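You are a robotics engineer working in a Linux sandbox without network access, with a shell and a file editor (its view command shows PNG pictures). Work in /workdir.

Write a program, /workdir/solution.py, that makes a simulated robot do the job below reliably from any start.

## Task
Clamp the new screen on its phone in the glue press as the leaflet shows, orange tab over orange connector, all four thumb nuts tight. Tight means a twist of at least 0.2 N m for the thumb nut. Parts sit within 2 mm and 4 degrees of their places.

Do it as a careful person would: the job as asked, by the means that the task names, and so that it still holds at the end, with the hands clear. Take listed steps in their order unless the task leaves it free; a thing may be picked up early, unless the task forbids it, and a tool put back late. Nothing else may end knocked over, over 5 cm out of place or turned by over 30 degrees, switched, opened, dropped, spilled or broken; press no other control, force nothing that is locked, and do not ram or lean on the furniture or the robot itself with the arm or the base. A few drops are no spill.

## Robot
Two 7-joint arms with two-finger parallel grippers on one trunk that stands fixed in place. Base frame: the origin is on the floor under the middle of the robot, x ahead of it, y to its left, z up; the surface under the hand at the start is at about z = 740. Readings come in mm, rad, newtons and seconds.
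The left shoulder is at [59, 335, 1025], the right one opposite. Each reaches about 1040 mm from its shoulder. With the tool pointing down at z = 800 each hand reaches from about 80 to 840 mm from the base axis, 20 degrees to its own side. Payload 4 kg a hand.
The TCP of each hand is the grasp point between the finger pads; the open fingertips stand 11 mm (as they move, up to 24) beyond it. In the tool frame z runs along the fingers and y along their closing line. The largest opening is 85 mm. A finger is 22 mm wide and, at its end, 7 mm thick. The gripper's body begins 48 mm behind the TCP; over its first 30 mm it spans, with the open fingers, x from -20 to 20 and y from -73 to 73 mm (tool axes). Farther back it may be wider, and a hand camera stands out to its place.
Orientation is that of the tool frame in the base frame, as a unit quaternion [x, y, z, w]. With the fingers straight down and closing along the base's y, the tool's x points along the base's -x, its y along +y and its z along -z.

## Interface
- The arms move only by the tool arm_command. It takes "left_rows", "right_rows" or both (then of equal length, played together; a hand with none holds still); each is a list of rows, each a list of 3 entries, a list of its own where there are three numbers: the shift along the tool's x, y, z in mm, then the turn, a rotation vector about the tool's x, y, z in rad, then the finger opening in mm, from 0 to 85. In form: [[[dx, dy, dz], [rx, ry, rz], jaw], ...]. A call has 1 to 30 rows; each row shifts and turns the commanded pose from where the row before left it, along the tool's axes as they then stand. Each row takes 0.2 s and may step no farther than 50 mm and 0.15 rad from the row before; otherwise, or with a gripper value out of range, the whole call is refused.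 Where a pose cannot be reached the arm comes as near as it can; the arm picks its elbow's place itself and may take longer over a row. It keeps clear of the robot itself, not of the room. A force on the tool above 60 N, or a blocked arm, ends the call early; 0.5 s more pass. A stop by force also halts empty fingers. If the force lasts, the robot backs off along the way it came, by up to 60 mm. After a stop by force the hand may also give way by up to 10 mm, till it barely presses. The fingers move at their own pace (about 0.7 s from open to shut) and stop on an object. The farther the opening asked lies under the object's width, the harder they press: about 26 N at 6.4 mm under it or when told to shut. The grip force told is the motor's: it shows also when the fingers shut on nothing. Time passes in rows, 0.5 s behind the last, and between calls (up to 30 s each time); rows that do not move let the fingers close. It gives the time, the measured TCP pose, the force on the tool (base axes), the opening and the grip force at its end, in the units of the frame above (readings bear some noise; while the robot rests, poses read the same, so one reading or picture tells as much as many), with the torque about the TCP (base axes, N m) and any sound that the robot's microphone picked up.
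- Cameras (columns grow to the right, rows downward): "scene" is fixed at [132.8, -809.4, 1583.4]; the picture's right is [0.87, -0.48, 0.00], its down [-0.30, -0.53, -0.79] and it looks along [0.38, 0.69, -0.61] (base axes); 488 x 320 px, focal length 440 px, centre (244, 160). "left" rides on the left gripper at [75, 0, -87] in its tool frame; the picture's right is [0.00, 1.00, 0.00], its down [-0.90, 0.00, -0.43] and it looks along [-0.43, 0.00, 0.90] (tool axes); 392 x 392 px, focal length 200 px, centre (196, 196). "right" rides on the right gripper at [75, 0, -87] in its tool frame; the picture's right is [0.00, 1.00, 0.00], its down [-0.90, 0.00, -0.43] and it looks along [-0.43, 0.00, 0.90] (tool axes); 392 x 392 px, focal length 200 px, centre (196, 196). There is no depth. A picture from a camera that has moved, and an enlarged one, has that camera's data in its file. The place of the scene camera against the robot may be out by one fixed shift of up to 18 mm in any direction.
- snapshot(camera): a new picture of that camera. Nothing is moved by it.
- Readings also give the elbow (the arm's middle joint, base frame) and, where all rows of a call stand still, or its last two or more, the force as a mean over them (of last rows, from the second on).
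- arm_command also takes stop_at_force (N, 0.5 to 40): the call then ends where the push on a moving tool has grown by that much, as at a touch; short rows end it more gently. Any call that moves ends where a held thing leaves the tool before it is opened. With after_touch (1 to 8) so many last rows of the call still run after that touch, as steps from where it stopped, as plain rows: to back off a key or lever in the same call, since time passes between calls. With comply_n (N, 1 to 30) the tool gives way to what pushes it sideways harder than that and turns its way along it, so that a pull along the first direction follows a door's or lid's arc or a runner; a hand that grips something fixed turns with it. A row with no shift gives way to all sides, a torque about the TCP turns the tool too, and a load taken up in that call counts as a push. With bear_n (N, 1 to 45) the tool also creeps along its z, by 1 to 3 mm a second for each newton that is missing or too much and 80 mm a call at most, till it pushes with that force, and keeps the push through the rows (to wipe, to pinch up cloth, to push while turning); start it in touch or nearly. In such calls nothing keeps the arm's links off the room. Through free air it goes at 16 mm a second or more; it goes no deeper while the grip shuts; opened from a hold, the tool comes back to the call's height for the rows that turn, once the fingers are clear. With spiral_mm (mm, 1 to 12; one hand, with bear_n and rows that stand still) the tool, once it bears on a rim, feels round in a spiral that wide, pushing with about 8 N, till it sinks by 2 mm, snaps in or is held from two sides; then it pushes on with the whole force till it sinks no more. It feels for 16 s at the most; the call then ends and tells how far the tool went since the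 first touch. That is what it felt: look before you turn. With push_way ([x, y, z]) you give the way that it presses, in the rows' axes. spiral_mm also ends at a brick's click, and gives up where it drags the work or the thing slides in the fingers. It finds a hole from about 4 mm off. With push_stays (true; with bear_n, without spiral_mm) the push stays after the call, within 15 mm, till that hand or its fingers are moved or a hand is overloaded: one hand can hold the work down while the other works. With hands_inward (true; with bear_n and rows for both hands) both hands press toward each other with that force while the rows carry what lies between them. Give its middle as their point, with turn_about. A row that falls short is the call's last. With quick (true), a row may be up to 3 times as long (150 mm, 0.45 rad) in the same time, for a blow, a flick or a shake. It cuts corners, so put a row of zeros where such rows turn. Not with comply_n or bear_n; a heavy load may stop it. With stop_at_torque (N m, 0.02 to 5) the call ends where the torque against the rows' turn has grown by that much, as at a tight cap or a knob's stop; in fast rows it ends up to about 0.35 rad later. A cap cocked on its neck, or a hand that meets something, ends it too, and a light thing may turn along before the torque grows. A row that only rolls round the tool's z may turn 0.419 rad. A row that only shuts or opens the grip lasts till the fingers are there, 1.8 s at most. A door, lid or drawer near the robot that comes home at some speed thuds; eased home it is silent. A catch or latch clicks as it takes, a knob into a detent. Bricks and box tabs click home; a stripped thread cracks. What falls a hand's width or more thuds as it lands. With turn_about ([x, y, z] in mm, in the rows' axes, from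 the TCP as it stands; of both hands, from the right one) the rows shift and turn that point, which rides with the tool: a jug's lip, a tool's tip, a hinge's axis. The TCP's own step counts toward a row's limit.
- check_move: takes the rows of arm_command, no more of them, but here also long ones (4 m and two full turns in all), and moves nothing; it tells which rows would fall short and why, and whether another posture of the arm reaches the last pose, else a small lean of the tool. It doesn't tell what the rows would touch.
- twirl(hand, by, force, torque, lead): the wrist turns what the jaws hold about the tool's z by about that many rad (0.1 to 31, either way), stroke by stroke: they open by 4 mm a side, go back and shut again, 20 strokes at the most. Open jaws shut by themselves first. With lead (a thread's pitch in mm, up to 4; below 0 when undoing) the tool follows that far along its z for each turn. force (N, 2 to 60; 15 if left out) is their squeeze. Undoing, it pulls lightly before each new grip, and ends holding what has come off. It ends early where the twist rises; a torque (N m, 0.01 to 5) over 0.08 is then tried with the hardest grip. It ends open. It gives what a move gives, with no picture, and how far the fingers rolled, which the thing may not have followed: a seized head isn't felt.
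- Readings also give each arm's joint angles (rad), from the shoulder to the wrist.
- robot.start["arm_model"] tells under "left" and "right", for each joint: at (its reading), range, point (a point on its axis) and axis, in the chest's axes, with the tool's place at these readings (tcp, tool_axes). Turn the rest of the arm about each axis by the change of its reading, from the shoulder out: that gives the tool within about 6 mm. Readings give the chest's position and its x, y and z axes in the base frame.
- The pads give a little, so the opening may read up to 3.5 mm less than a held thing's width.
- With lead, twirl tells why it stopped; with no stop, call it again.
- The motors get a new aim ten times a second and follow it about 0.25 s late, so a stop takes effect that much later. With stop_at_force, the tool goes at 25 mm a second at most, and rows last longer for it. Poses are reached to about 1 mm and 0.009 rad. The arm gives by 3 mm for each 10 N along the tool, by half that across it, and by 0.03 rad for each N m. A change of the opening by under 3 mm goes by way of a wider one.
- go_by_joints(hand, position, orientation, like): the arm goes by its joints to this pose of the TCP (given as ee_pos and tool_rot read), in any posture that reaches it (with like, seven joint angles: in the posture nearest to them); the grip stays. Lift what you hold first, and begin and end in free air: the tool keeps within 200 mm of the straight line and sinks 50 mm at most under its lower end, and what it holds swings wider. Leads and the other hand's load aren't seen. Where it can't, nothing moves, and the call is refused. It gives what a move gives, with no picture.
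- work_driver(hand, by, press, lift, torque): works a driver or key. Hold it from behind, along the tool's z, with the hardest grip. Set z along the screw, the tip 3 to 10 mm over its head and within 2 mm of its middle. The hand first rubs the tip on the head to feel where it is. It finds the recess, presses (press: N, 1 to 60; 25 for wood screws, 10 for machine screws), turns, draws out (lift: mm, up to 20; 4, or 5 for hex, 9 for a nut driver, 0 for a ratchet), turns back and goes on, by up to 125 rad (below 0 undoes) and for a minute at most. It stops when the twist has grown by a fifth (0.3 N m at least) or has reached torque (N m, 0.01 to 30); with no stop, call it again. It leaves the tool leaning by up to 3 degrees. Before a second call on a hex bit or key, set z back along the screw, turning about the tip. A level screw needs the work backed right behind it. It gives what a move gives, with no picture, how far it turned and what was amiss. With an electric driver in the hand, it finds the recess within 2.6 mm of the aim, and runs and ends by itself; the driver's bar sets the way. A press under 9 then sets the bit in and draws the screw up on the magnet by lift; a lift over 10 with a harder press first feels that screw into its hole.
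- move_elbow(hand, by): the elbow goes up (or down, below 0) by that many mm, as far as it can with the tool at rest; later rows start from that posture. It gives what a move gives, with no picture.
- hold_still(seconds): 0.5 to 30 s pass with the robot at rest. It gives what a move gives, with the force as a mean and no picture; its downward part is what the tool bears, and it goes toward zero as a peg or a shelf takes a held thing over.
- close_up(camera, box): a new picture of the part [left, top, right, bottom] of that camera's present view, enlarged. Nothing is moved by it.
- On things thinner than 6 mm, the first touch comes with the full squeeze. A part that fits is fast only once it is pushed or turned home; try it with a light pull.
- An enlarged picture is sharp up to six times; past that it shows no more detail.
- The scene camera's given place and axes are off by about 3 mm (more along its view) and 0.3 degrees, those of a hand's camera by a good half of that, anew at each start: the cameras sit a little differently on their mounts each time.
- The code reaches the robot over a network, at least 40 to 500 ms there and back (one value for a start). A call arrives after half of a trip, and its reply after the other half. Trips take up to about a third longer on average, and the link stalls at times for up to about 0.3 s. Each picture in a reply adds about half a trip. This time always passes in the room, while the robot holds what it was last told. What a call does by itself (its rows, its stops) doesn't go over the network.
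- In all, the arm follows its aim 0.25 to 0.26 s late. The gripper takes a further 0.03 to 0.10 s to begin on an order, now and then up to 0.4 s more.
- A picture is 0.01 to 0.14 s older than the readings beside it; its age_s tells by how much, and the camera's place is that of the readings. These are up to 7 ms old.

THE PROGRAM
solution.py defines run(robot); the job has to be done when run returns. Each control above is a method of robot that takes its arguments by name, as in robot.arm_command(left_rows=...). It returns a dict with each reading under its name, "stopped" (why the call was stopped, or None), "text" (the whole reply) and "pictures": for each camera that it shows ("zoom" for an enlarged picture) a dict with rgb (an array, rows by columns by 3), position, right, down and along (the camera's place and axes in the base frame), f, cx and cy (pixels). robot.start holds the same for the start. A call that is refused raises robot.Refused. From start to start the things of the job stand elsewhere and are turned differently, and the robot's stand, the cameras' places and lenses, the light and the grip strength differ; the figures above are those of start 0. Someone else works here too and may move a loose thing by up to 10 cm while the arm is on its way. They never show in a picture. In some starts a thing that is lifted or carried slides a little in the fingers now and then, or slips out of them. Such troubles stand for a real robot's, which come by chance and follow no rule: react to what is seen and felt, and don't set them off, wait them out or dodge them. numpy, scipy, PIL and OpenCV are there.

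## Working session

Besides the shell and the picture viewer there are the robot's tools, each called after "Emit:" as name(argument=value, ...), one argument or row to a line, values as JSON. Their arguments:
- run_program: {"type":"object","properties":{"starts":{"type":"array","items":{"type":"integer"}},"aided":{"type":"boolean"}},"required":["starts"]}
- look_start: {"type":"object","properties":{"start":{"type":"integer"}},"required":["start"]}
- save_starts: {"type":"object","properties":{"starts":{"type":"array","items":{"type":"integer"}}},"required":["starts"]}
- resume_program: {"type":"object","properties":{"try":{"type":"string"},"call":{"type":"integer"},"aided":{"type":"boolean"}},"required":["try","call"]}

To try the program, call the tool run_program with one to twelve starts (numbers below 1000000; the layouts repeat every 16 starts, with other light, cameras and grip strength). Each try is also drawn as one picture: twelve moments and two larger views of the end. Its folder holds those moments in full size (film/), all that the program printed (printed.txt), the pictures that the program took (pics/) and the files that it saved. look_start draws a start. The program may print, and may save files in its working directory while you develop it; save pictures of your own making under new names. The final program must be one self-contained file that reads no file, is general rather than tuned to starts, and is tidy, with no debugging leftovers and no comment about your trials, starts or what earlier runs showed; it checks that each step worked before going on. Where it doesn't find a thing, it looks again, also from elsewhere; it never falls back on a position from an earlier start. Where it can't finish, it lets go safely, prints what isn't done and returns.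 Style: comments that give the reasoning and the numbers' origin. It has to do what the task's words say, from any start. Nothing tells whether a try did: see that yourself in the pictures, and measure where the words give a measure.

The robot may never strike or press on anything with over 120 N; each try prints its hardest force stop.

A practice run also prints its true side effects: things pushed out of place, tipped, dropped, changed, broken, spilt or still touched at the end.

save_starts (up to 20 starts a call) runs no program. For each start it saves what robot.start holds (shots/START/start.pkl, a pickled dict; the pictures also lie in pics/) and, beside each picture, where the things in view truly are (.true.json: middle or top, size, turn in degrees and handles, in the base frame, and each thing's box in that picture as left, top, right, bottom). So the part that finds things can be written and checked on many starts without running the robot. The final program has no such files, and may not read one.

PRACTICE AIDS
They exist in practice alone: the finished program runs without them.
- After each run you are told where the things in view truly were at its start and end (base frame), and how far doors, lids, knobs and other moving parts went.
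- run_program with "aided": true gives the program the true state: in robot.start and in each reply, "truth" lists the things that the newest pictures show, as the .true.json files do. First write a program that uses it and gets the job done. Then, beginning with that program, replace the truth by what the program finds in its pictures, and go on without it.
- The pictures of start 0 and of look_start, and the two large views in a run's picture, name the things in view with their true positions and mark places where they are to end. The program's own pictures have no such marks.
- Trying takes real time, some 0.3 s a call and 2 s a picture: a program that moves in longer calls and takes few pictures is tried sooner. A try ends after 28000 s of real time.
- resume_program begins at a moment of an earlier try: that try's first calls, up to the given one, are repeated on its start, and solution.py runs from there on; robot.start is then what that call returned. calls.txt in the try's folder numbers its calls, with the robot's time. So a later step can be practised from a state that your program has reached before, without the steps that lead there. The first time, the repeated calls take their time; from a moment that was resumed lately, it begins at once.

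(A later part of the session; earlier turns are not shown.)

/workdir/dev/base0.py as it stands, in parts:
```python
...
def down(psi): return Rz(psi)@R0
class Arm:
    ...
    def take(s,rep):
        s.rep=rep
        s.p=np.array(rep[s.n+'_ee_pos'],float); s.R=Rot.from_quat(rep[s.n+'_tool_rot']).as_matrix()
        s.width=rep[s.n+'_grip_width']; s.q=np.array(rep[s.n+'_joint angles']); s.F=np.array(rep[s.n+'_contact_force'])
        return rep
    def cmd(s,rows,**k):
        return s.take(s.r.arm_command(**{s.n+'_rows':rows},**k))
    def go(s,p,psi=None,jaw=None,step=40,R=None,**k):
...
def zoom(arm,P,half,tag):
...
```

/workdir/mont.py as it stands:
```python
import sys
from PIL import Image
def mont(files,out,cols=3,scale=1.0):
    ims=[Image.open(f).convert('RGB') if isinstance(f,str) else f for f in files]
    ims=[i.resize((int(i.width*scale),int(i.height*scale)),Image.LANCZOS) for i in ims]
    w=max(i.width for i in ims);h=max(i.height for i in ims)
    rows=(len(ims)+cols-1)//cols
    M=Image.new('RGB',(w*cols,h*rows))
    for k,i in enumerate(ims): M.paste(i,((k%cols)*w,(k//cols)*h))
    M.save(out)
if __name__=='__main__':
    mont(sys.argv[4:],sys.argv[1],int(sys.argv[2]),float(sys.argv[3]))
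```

View /workdir/pics/m1.png

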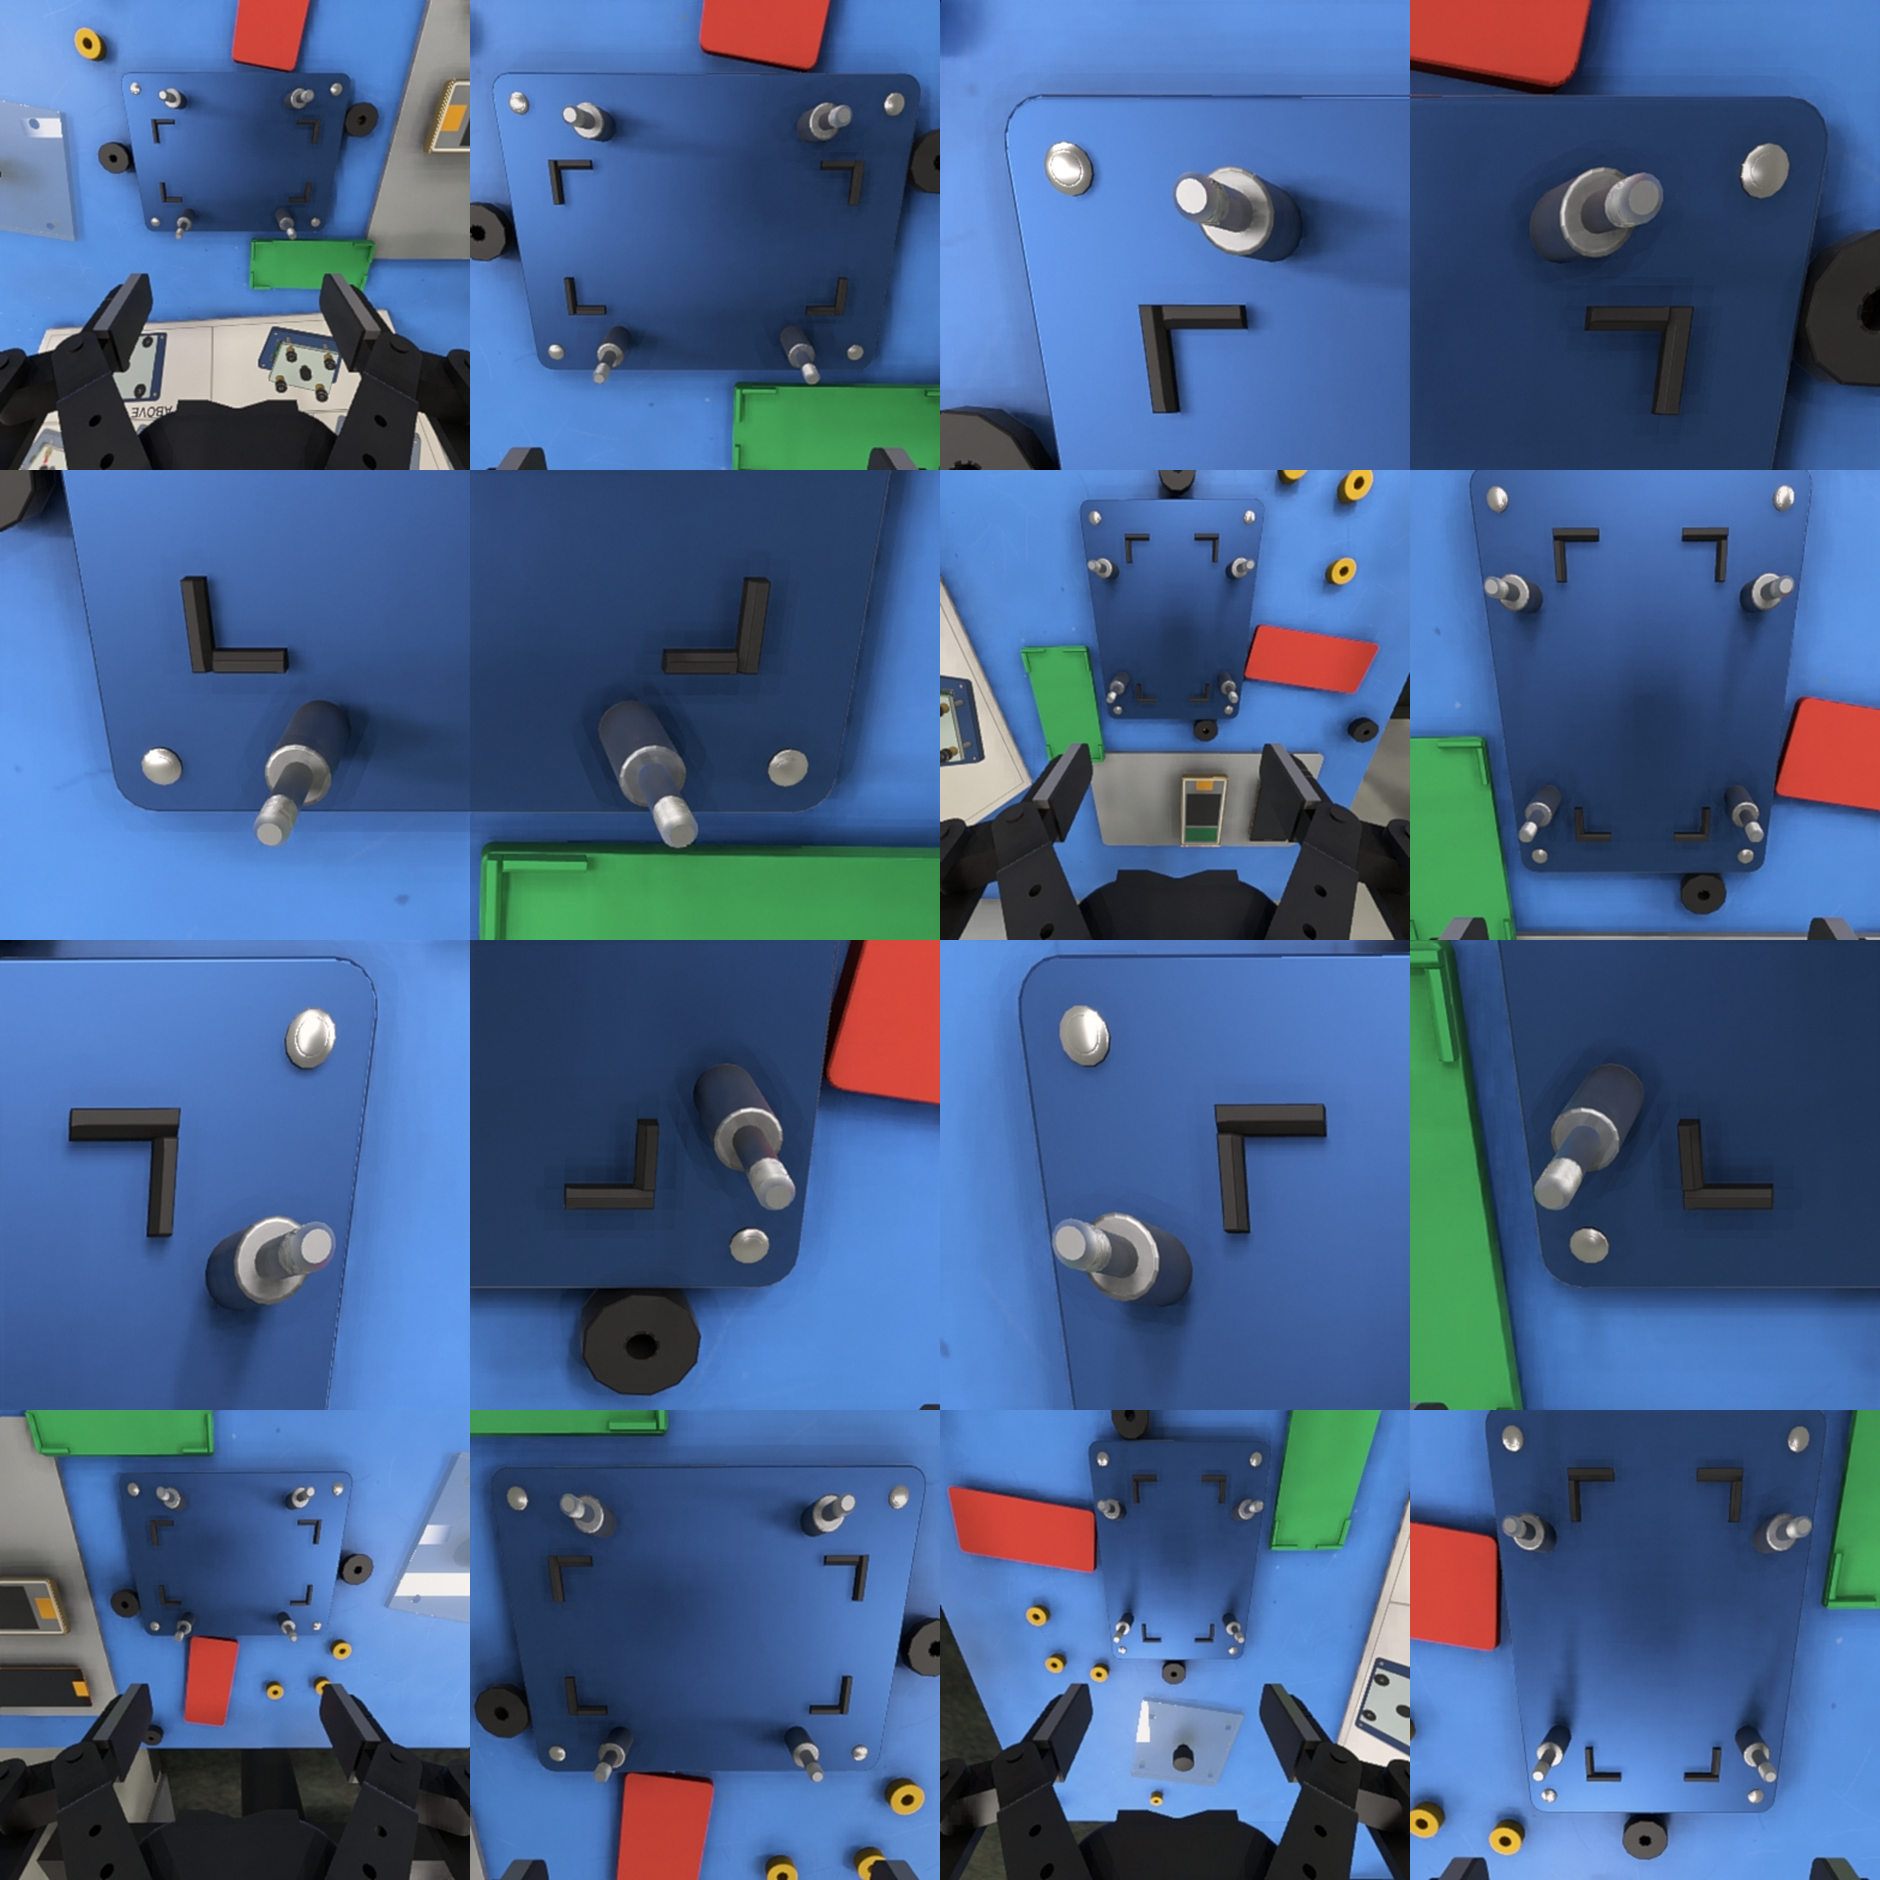

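View /workdir/pics/m2.png

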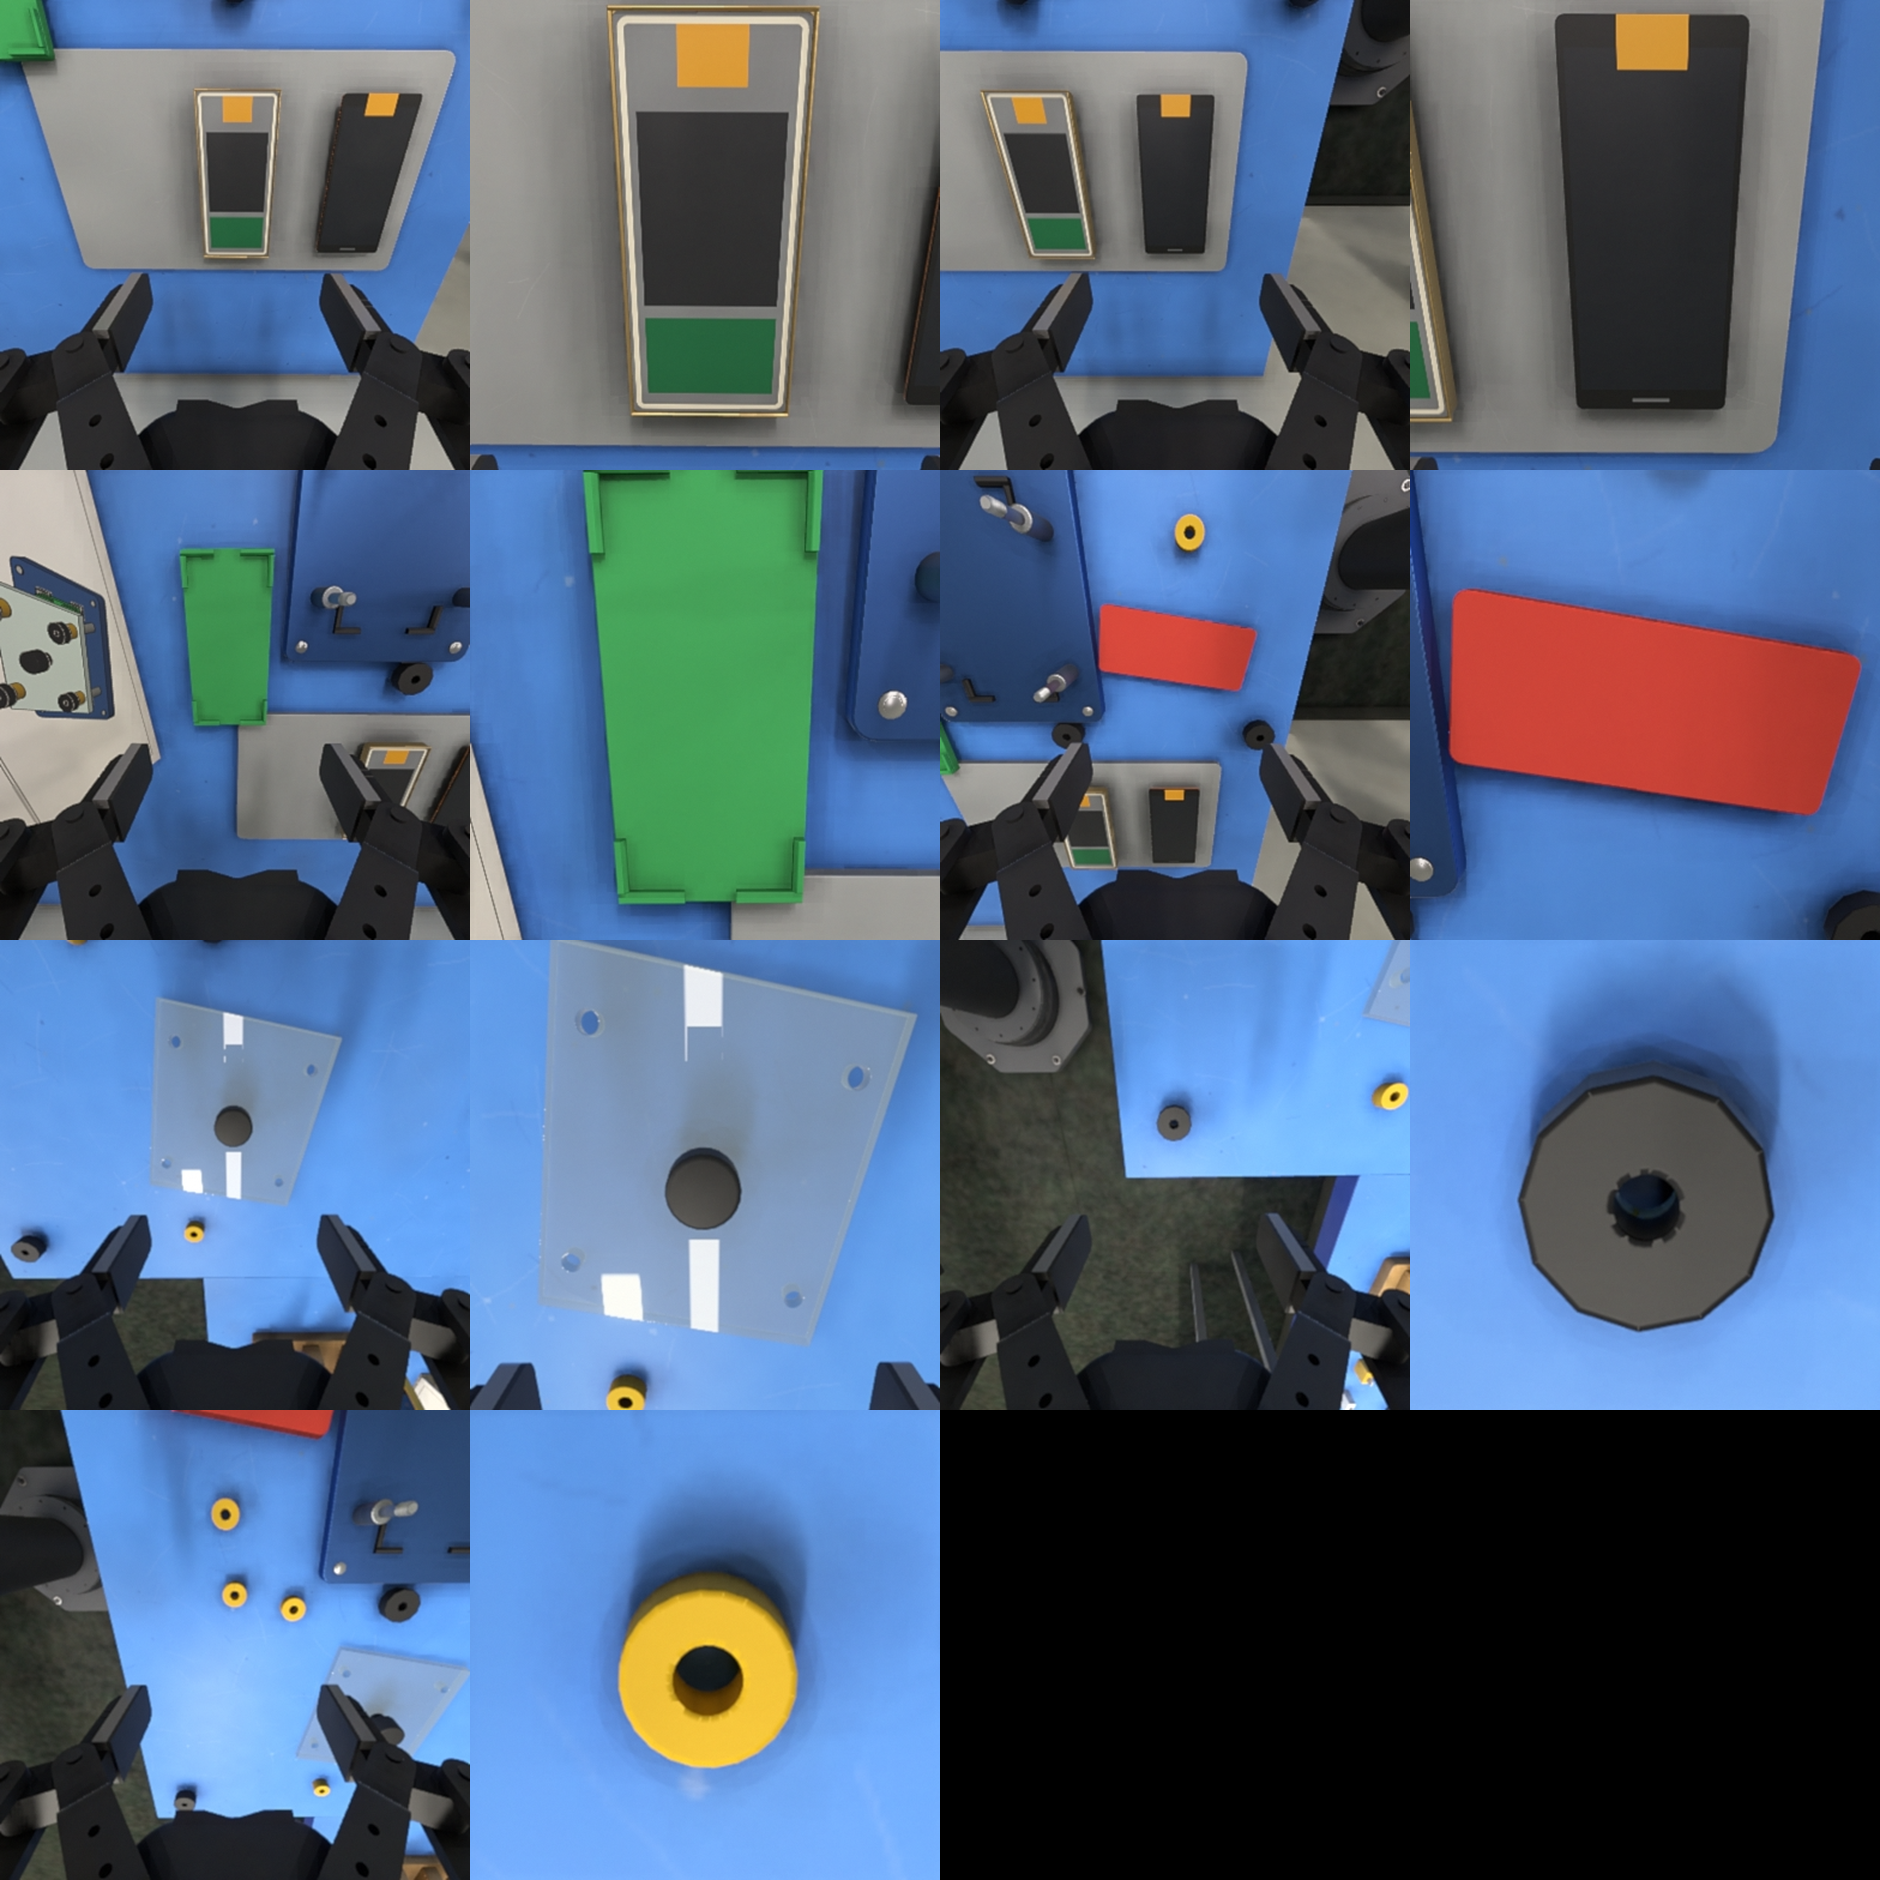

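```bash
cd /workdir; cat > dev/an1.py <<'EOF'
import pickle,numpy as np,cv2
from scipy.optimize import least_squares
from scipy.spatial.transform import Rotation as Rot
np.set_printoptions(precision=3,suppress=True,linewidth=150)
L=pickle.load(open('runs/004_start0/log.pkl','rb'))
def proj(pic,P):
    d=np.asarray(P,float)-pic['position']; z=d@pic['along']
    return np.stack([pic['cx']+pic['f']*(d@pic['right'])/z,pic['cy']+pic['f']*(d@pic['down'])/z],-1)
def back(pic,u,z):
    d=pic['along']+pic['right']*(u[0]-pic['cx'])/pic['f']+pic['down']*(u[1]-pic['cy'])/pic['f']
    return pic['position']+d*(z-pic['position'][2])/d[2]
obs=[]
for i,l in enumerate(L[:24]):
    pic=l['pic']; im=pic['rgb'].astype(float)
    print(i,l['R'].T@(pic['position']-l['p']),l['R'].T@pic['along'],pic['f'],pic['cx'],pic['cy']) if i in(0,1,6,7,12,14) else None
    m=((im[...,0]>0.8*im[...,2])&(im[...,0]>80)&(im[...,2]>70)).astype(np.uint8)
    n,lab,st,cen=cv2.connectedComponentsWithStats(m)
    for k in range(1,n):
        if st[k,4]<15: continue
        if st[k,0]==0 or st[k,1]==0 or st[k,0]+st[k,2]>=392 or st[k,1]+st[k,3]>=392: continue
        P=back(pic,cen[k]+.5,753)
        for j,(sx,sy) in enumerate([(-1,-1),(-1,1),(1,-1),(1,1)]):
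            if np.hypot(P[0]-672-sx*55,P[1]-100-sy*78)<9:
                obs.append((i,j,cen[k]+.5)); 
                if l['tag']=='press' and pic['f']>300: print(i,j,P,st[k,4])
obs=[o for o in obs if L[o[0]]['pic']['f']>300]
def res(x,k1=True):
    r=[]
    for i,j,u in obs:
        pic=L[i]['pic']; C=np.stack([pic['right'],pic['down'],pic['along']],1)
        pos=pic['position']+C@x[0:3]; C2=C@Rot.from_rotvec(x[3:6]).as_matrix()
        d=C2.T@(x[8+3*j:11+3*j]-pos); n=d[:2]/d[2]
        n=n*(1+x[6]+x[7]*(n@n))
        r+=list((n-(u-[pic['cx'],pic['cy']])/pic['f'])*d[2])
    return np.array(r+list(x[:3]/20)+list(x[3:6]*10)+list(x[6:8]*1))
x0=np.r_[np.zeros(8),np.ravel([[672+sx*55,100+sy*78,753] for sx,sy in [(-1,-1),(-1,1),(1,-1),(1,1)]])]
s=least_squares(res,x0)
print(s.x[:8],s.x[8:].reshape(4,3)); r=s.fun[:2*len(obs)].reshape(-1,2)
for o,e in zip(obs,r): print(o[0],o[1],e,end=' | ')
print(r.std())
EOF
python3 dev/an1.py
```

```text
0 [ 75.1  -1.2 -87.4] [-0.43   0.001  0.903] 200.1 196.0 196.0
1 [ 75.1  -1.1 -87.3] [-0.43   0.001  0.903] 373.4 196.0 313.6
1 0 [620.157  22.185 753.   ] 202
1 1 [620.568 176.911 753.   ] 248
1 2 [730.683  21.839 753.   ] 118
1 3 [731.236 176.654 753.   ] 124
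6 [ 76.104  -0.428 -87.832] [-0.431  0.     0.902] 200.1 196.0 196.0
7 [ 76.104  -0.428 -87.932] [-0.431  0.     0.903] 371.7 196.9 314.0
7 0 [618.946  22.218 753.   ] 259
7 2 [729.465  21.967 753.   ] 277
7 3 [730.116 176.998 753.   ] 113
7 1 [619.195 177.216 753.   ] 117
12 [ 75.311   1.398 -87.607] [-0.43   0.     0.903] 200.1 196.0 196.0
13 2 [729.275  20.559 753.   ] 227
13 3 [729.758 175.487 753.   ] 254
13 1 [618.782 175.725 753.   ] 131
13 0 [618.613  20.69  753.   ] 111
14 [ 73.7     0.353 -87.401] [-0.429 -0.     0.903] 200.1 196.0 196.0
15 1 [620.471 175.516 753.   ] 297
15 3 [731.275 175.243 753.   ] 295
15 0 [619.965  20.523 753.   ] 85
15 2 [730.738  20.291 753.   ] 98
[-0.723  3.247  0.369  0.002  0.001 -0.003 -0.032 -0.017] [[619.857  21.445 761.652]
 [619.772 175.754 762.273]
 [730.355  21.357 761.14 ]
 [730.233 176.18  761.519]]
1 0 [-0.059  0.095] | 1 1 [0.048 0.067] | 1 2 [-0.045  0.153] | 1 3 [0.061 0.175] | 2 0 [-0.139 -0.039] | 3 1 [-0.077 -0.019] | 4 2 [-0.041 -0.012] | 5 3 [0.033 0.045] | 7 0 [0.041 0.112] | 7 2 [0.039 0.035] | 7 3 [0.092 0.014] | 7 1 [0.037 0.133] | 8 0 [ 0.084 -0.077] | 9 1 [ 0.066 -0.138] | 10 2 [ 0.121 -0.065] | 11 3 [ 0.054 -0.15 ] | 13 2 [-0.053 -0.051] | 13 3 [ 0.02  -0.045] | 13 1 [-0.089 -0.085] | 13 0 [-0.129 -0.03 ] | 15 1 [-0.049  0.043] | 15 3 [-0.093 -0.041] | 15 0 [ 0.085 -0.054] | 15 2 [-0.011 -0.053] | 21 3 [ 0.    -0.005] | 0.07809277788775314
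```

```bash
cd /workdir; cat >> dev/an1.py <<'EOF'
print()
for half in (0.5,0):
  for w6,w7 in ((1e4,1e4),(1e4,1)):
    def res2(x):
        r=[]
        for i,j,u in obs:
            pic=L[i]['pic']; C=np.stack([pic['right'],pic['down'],pic['along']],1)
            pos=pic['position']+C@x[0:3]; C2=C@Rot.from_rotvec(x[3:6]).as_matrix()
            d=C2.T@(x[8+3*j:11+3*j]-pos); n=d[:2]/d[2]
            n=n*(1+x[6]+x[7]*(n@n))
            r+=list((n-(u-.5+half-[pic['cx'],pic['cy']])/pic['f'])*d[2])
        return np.array(r+list(x[:3]/20)+list(x[3:6]*10)+[x[6]*w6,x[7]*w7])
    s=least_squares(res2,x0)
    print(half,s.x[:3],s.x[3:6]*1000,s.x[6:8],s.x[8:].reshape(4,3).tolist()); r=s.fun[:2*len(obs)].reshape(-1,2); print(r.std())
for i in range(16): 
    s=pickle.load(open(f'shots/{i}/start.pkl','rb')); o=''
    for h in ('left','right'):
        R=Rot.from_quat(s[h+'_tool_rot']).as_matrix(); pic=s['pictures'][h]
        o+=str(pic['position']-s[h+'_ee_pos']-R@[75,0,-87])+str(R.T@pic['along'])
    print(o, s['pictures']['scene']['f'])
EOF
python3 dev/an1.py | tail -25
```

```text
0.5 [-0.644  0.483 -1.424] [ 1.978  0.757 -1.96 ] [-0.  0.] [[619.9359318858709, 21.82455124601275, 755.735431838196], [620.0786259764383, 175.5725746613045, 756.3603922811545], [729.9507826424249, 21.688758692559354, 755.4607351306389], [730.050031110935, 175.7152355440255, 755.8402991128938]]
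0.08607969131849298
0.5 [-0.645  0.523 -1.433] [ 2.201  0.783 -2.014] [-0.  0.] [[619.9457249067717, 21.830176178851463, 755.7366076436185], [620.0764065287698, 175.56526318511945, 756.3498247200154], [729.9489511192519, 21.699950077063242, 755.458661055922], [730.0432390569568, 175.7159674938199, 755.8252699297244]]
0.08592445911256318
0 [-0.469  0.435 -1.079] [ 1.511  1.078 -2.239] [ 0. -0.] [[619.9696580788383, 21.879051671226204, 755.3510821073244], [620.0876015854363, 175.56842452097248, 755.9995433764369], [729.9308201871925, 21.777999847357766, 755.121829329643], [730.0092727700196, 175.7231454067135, 755.4999077421351]]
0.12408735327745435
0 [-0.467  0.372 -1.065] [ 1.165  1.041 -2.155] [-0.    -0.001] [[619.9543903994362, 21.87025611378497, 755.3480021536374], [620.0909749301705, 175.57989905935207, 756.0146997569265], [729.9337213349995, 21.760555317391873, 755.1238332928368], [730.0198171185772, 175.72203076277768, 755.5222570887034]]
0.12391212293137298
[ 0.  -1.2  0.5][-0.43   0.001  0.903][-0.6   -0.176  0.6  ][-0.43   0.001  0.903] 439.6
[ 0.174 -1.     0.55 ][-0.429  0.     0.903][-0.2 -0.1  0.5][-0.43   0.001  0.903] 396.7
[-0.8 -0.8  0.8][-0.43   0.001  0.903][-0.7  0.3  0.5][-0.429  0.001  0.903] 425.3
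[-0.826 -0.05   0.35 ][-0.429  0.002  0.903][0.  0.6 0.2][-0.43   0.001  0.903] 423.5
[-1.1  0.7  0.4][-0.433  0.     0.901][0.074 0.55  0.85 ][-0.432  0.001  0.902] 410.5
[1.  0.4 0.4][-0.43  -0.001  0.903][ 0.2 -0.4  0.5][-0.43  -0.     0.903] 395.9
[-1.1 -0.8  0.4][-0.43  -0.001  0.903][-0.326  0.3    0.95 ][-0.429 -0.001  0.903] 391.1
[ 0.6 -0.7  0.6][-0.433  0.     0.902][-0.426 -0.276  0.65 ][-0.432  0.     0.902] 368.2
[1.2 0.  0.8][-0.43   0.     0.903][-0.2 -0.5  0.7][-0.431  0.001  0.902] 367.3
[-1.3  0.1  0.6][-0.43  -0.001  0.903][-0.226  0.65   0.65 ][-0.429 -0.     0.903] 350.4
[-0.9  1.3  0.6][-0.432 -0.     0.902][0.4 0.3 0.8][-0.432  0.001  0.902] 407.8
[1.2 0.5 0.8][-0.43  -0.001  0.903][ 0.  -0.4  0.7][-0.43  -0.001  0.903] 417.9
[-0.7  1.3  0.5][-0.431  0.     0.902][0.6 0.  0.8][-0.431 -0.     0.902] 439.6
[-1.   0.2  0.3][-0.431 -0.     0.902][-0.226  0.3    0.85 ][-0.43   0.     0.903] 349.6
[-0.5 -1.3  0.7][-0.43   0.002  0.903][-0.7  0.3  0.5][-0.43   0.002  0.903] 439.6
[-1.3  0.3  0.6][-0.431 -0.003  0.902][0.  0.6 0.6][-0.431 -0.002  0.902] 382.2
```

```bash
cd /workdir; cat > dev/an2.py <<'EOF'
import pickle,numpy as np,cv2
from PIL import Image
import sys; sys.path.insert(0,'.')
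from mont import mont
np.set_printoptions(precision=2,suppress=True,linewidth=150)
def proj(pic,P):
    d=np.asarray(P,float)-pic['position']; z=d@pic['along']
    return np.stack([pic['cx']+pic['f']*(d@pic['right'])/z,pic['cy']+pic['f']*(d@pic['down'])/z],-1)
def ortho(pic,x0,x1,y0,y1,z,s):
    X,Y=np.meshgrid(np.arange(x1,x0,-s),np.arange(y1,y0,-s),indexing='ij')
    u=proj(pic,np.stack([X,Y,np.full_like(X,z)],-1)).astype(np.float32)-.5
    return cv2.remap(pic['rgb'],u[...,0],u[...,1],cv2.INTER_CUBIC)
ims=[]
for i in range(16):
    s=pickle.load(open(f'shots/{i}/start.pkl','rb'))
    im=ortho(s['pictures']['left'],480,880,-120,280,752,1.25)
    for x in range(500,880,50):
        for y in range(-100,280,50): cv2.circle(im,(int((280-y)/1.25),int((880-x)/1.25)),1,(255,255,255) if x!=700 and y!=100 else (255,0,0),-1)
    for sy in (330,-330): cv2.circle(im,(int((280-sy)/1.25),int((880-60)/1.25)),int(728/1.25),(255,255,0),1)
    cv2.putText(im,str(i),(5,20),0,.7,(255,255,255),2)
    ims.append(Image.fromarray(im))
mont(ims,'pics/m1.png',4,1)
L=pickle.load(open('runs/004_start0/log.pkl','rb'))
for l in L[::2]:
    pic=l['pic']; C=np.stack([pic['right'],pic['down'],pic['along']],1)
    a=np.arctan2(.43,.9028); M=np.array([[0,1,0],[-np.cos(a),0,-np.sin(a)],[-np.sin(a),0,np.cos(a)]]).T
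    R=C@M.T
    print(l['hand'],l['p'],pic['position']-l['p']-R@[75,0,-87.5])
EOF
python3 dev/an2.py
```

```text
left [717.5  99.7 880.4] [-0.1  -1.14 -0.1 ]
left [717.5  99.7 880.4] [-0.11 -1.04 -0.2 ]
left [717.5  99.7 880.4] [-0.11 -1.03 -0.2 ]
left [671.6 144.7 878.9] [ 0.36 -1.04  0.39]
left [671.6 144.7 878.9] [ 0.38 -0.95  0.57]
left [671.6 144.7 878.9] [ 0.38 -0.95  0.57]
left [625.8 100.  880.1] [ 0.32 -1.45  0.09]
left [672.7  54.7 880.1] [ 0.35 -1.23 -0.15]
left [640.  349.9 840.2] [ 0.33 -1.17  0.28]
left [549.4 349.9 839.6] [ 0.57 -1.18  0.36]
left [776.6 215.4 840.1] [ 0.2  -1.12  0.32]
left [549.4 163.9 840.3] [-0.1  -1.01  0.17]
right [ 683.7 -154.   840.2] [-1.25 -0.71 -0.21]
right [ 486.3 -276.   841.3] [-0.67 -0.13  0.02]
right [545.7 -30.  839.8] [-0.47  0.1  -0.08]
```

View /workdir/pics/m1.png

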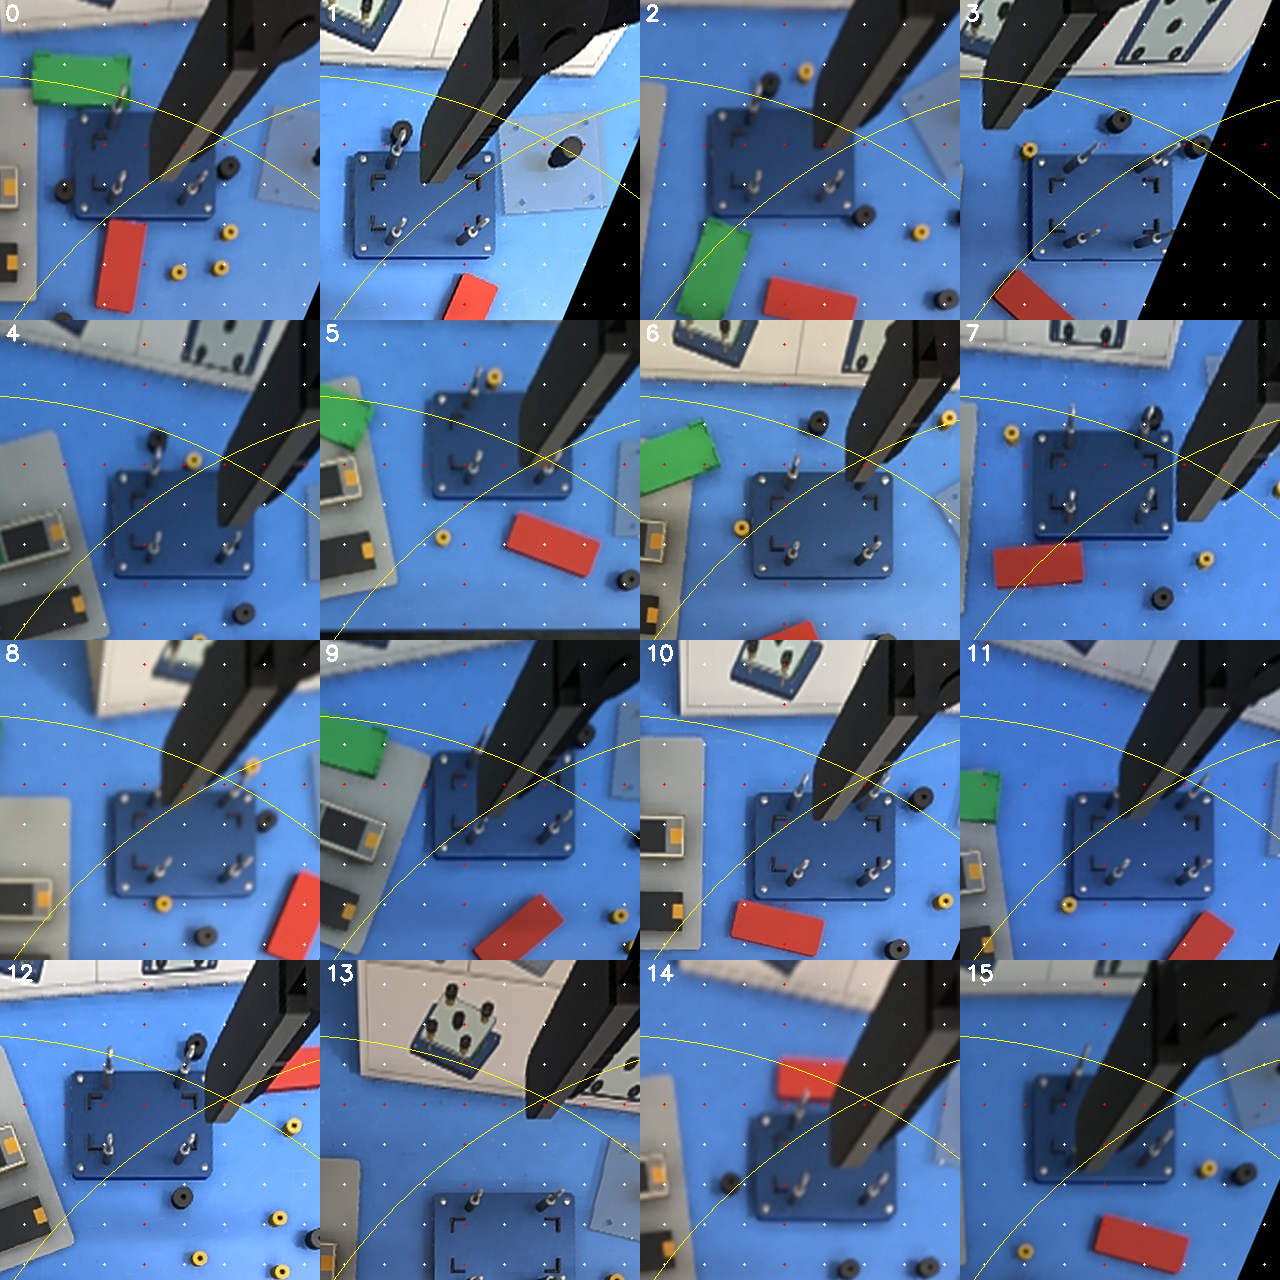

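```bash
cd /workdir; cat dev/base0.py > solution.py; cat >> solution.py <<'EOF'
def run(robot):
    np.set_printoptions(precision=2,suppress=True,linewidth=200)
    L=Arm(robot,'left'); Rr=Arm(robot,'right')
    Rr.go([420,-300,1000])
    L.go([560,-60,880],np.pi/2)
    p0=L.p.copy();Q0=L.R.copy(); c=np.zeros(3)
    def step(d,tag='',n=1,**k):
        nonlocal c
        d=np.array(d,float); c=c+d*n
        r=L.cmd([[(down(np.pi/2).T@d).tolist(),[0,0,0],L.jaw]]*n,**k)
        print(tag,'cmd',c,'err',L.p-p0-c,Rot.from_matrix(L.R@Q0.T).as_rotvec()*1000,'F',L.F,r['stopped'] or '')
        return r
    for i in range(2): step([0,0,0])
    for ax in (0,1):
        for s in [1]*4+[-1]*4: step(np.eye(3)[ax]*.4*s)
    for i in range(4): step([0,0,-10])
    for i in range(2): step([0,0,10])
    for i in range(4): step([0,0,-2])
    for jaw in (85,60,26,0):
        L.go([560,-60,775],jaw=jaw); L.cmd([[[0,0,0],[0,0,0],jaw]]*3)
        r=L.cmd([[[0,0,1],[0,0,0],jaw]]*30,stop_at_force=3)
        print(jaw,L.width,L.p,L.F,r['stopped'])
        for k in range(3):
            r=L.take(robot.hold_still(seconds=.5)); print('   ',L.p,L.F)
            L.cmd([[[0,0,1],[0,0,0],jaw]])
        L.cmd([[[0,0,-15],[0,0,0],jaw]])
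    print(r['text'])
    L.go([560,-60,850],jaw=85)
    for j in (60,26):
        L.go([560,-60,850],jaw=j); L.cmd([[[0,0,0],[0,0,0],j]]*3)
        zoom(L,None,None,'f')
    robot.close_up(camera='scene',box=[190,100,290,230])
    # side views of the parts with a leaned tool
    L.jaw=85
    lean=Rot.from_rotvec([0,-0.6,0]).as_matrix()
    for name,c,h in [('phone',[640,315,758],40),('screen',[550,316,755],40),('press',[630,100,775],70)]:
        c=np.array(c,float)
        L.go([L.p[0],L.p[1],880],0.)
        L.go(c+[-95,0,0]+[0,0,880-c[2]],0.,R=lean)
        L.go(c+[-95,0,0]+[0,0,810-c[2]],0.,R=lean)
        zoom(L,None,None,name)
        zoom(L,c+[0,-40,0],h,name)
    L.go([L.p[0],L.p[1],880],0.)
EOF
```

```text
(no output)
```

Emit:
run_program(
  starts=[0],
)

```text
start 0: the program ran to its end; ended at 121 s after 94 calls; force stops 0; side effects: none; picture: runs/005_start0/film.png
truly, at the start (base frame, mm): phone mould middle [782.0, 179.0, 748.0], turned -89.0 degrees; open phone middle [640.0, 315.0, 757.0], turned -90.0 degrees; replacement screen middle [550.0, 316.0, 754.0], turned -90.0 degrees; pressure pad middle [549.0, 129.0, 744.0], turned 171.0 degrees; press plate middle [683.0, -119.0, 756.0], turned -100.0 degrees; rubber buffer middle [592.0, -8.0, 745.0], turned -31.0 degrees; rubber buffer middle [546.0, 4.0, 745.0], turned 49.0 degrees; rubber buffer middle [646.0, -223.0, 745.0], turned 11.0 degrees; rubber buffer middle [541.0, 57.0, 745.0], turned 112.0 degrees; thumb nut middle [477.0, 202.0, 747.0], turned 96.0 degrees; thumb nut middle [641.0, 201.0, 747.0], turned -168.0 degrees; thumb nut middle [487.0, -241.0, 747.0], turned 176.0 degrees; thumb nut middle [671.0, -5.0, 747.0], turned -110.0 degrees; screen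 parts board middle [640.0, 315.0, 746.0], turned -90.0 degrees
truly, at the end (base frame, mm): phone mould middle [782.0, 179.0, 748.0], turned -89.0 degrees; open phone middle [640.0, 315.0, 757.0], turned -90.0 degrees; replacement screen middle [550.0, 316.0, 754.0], turned -90.0 degrees; pressure pad middle [549.0, 129.0, 744.0], turned 171.0 degrees; press plate middle [683.0, -119.0, 756.0], turned -100.0 degrees; rubber buffer middle [592.0, -8.0, 745.0], turned -31.0 degrees; rubber buffer middle [546.0, 4.0, 745.0], turned 49.0 degrees; rubber buffer middle [646.0, -223.0, 745.0], turned 11.0 degrees; rubber buffer middle [541.0, 57.0, 745.0], turned 112.0 degrees; thumb nut middle [477.0, 202.0, 747.0], turned 96.0 degrees; thumb nut middle [641.0, 201.0, 747.0], turned -168.0 degrees; thumb nut middle [487.0, -241.0, 747.0], turned 176.0 degrees; thumb nut middle [671.0, -5.0, 747.0], turned -110.0 degrees; screen parts board middle [640.0, 315.0, 746.0], turned -90.0 degrees; loan phone middle [728.0, -425.0, 814.0], turned -90.0 degrees; loan phone middle [776.0, -425.0, 814.0], turned -90.0 degrees
, 0.0, 0.01]
left_grip_width: 0.2
left_grip_force: 19.0
left_joint angles: [0.6, 1.056, -0.141, 1.056, 0.141, 1.037, 0.831]
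left_elbow: [361.9, 127.0, 1231.6]
right_ee_pos: [421.1, -300.7, 999.9]
right_tool_rot: [0.001, 1.0, 0.001, 0.0]
right_contact_force: [-0.2, 0.4, 0.3]
right_mean force: [-0.06, -0.29, -0.22]
right_wrist_torque: [0.02, 0.01, -0.01]
right_grip_width: 85.2
right_grip_force: 0.0
right_joint angles: [-0.101, 0.19, -0.211, 1.808, 0.042, 1.147, 3.016]
right_elbow: [138.9, -343.5, 1439.3]
chest position: [-0.3, 0.0, 1024.8]
chest axes: [[1.0, 0.0, 0.0001], [0.0, 1.0, 0.0], [-0.0001, 0.0, 1.0]]
left go [560. -60. 850.] 1.57 err [0.  0.3 1.7] [-0.    0.    0.01] q [ 0.59  0.95 -0.15  0.99  0.13  1.21  0.83] None [] 89.2
left go [560. -60. 850.] 1.57 err [-0.1 -0.8  0. ] [ 0.01 -0.   -0.  ] q [ 0.6   0.95 -0.15  0.99  0.14  1.21  0.83] None [] 90.1
left go [560. -60. 850.] 1.57 err [0.6 0.3 0. ] [-0.  0. -0.] q [ 0.59  0.95 -0.16  0.99  0.13  1.21  0.84] None [] 93.0
left go [560.6 -59.7 880. ] 0.0 err [ 0.1  0.2 -0.5] [-0.01  0.    0.  ] q [ 0.46  0.97 -0.5   0.94  0.42  1.31  2.26] None [] 97.9
left go [545. 315. 880.] 0.0 err [-2.1 -1.   2. ] [ 0. -0.  0.] q [ 0.4   0.41  0.45  2.27  0.95 -0.19  2.12] None [] 100.9
left go [545. 315. 810.] 0.0 err [0.1 0.2 0.4] [ 0. -0.  0.] q [ 0.52  0.68  0.64  2.33  0.72 -0.5   2.28] None [] 102.0
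left go [545.1 315.2 880. ] 0.0 err [ 0.9  0.4 -0.1] [0. 0. 0.] q [-0.45  0.74 -0.81  1.6   0.59  1.06  2.62] None [] 105.5
left go [455. 316. 880.] 0.0 err [-0.2 -0.6 -0.8] [-0.    0.01 -0.  ] q [-0.58  0.39 -0.8   2.49  2.2   0.41  0.91] None [] 108.4
left go [455. 316. 810.] 0.0 err [ 3.  -3.2 78.3] [ 0.02 -0.02 -0.02] q [-0.77  0.51 -1.14  2.49  1.98  0.61  1.15] stopped in row 1 (left hand): the arm was blocked (upper arm on something outside); the commanded pose is now the measured one [] 111.2
left go [458.  312.8 880. ] 0.0 err [ 5.  -0.8 14.5] [ 0.03 -0.3  -0.03] q [-0.74  0.52 -1.12  2.15  0.98  0.69  2.15] stopped in row 5 (left hand): the arm was blocked (upper arm on something outside); the commanded pose is now the measured one [] 114.7
left go [535. 100. 880.] 0.0 err [ 0.4  0.2 -0.9] [ 0. -0.  0.] q [ 0.11  0.65 -0.78  2.02  1.56  0.79  1.18] None [] 117.0
left go [535. 100. 810.] 0.0 err [-1.   0.1 -0.2] [0. 0. 0.] q [ 0.17  0.81 -0.71  2.07  1.82  0.83  0.92] None [] 118.2
left go [534.  100.1 880. ] 0.0 err [1.1 0.3 1.2] [-0.  0. -0.] q [-0.09  0.94 -1.09  1.43  0.84  1.27  2.08] None [] 120.8
```

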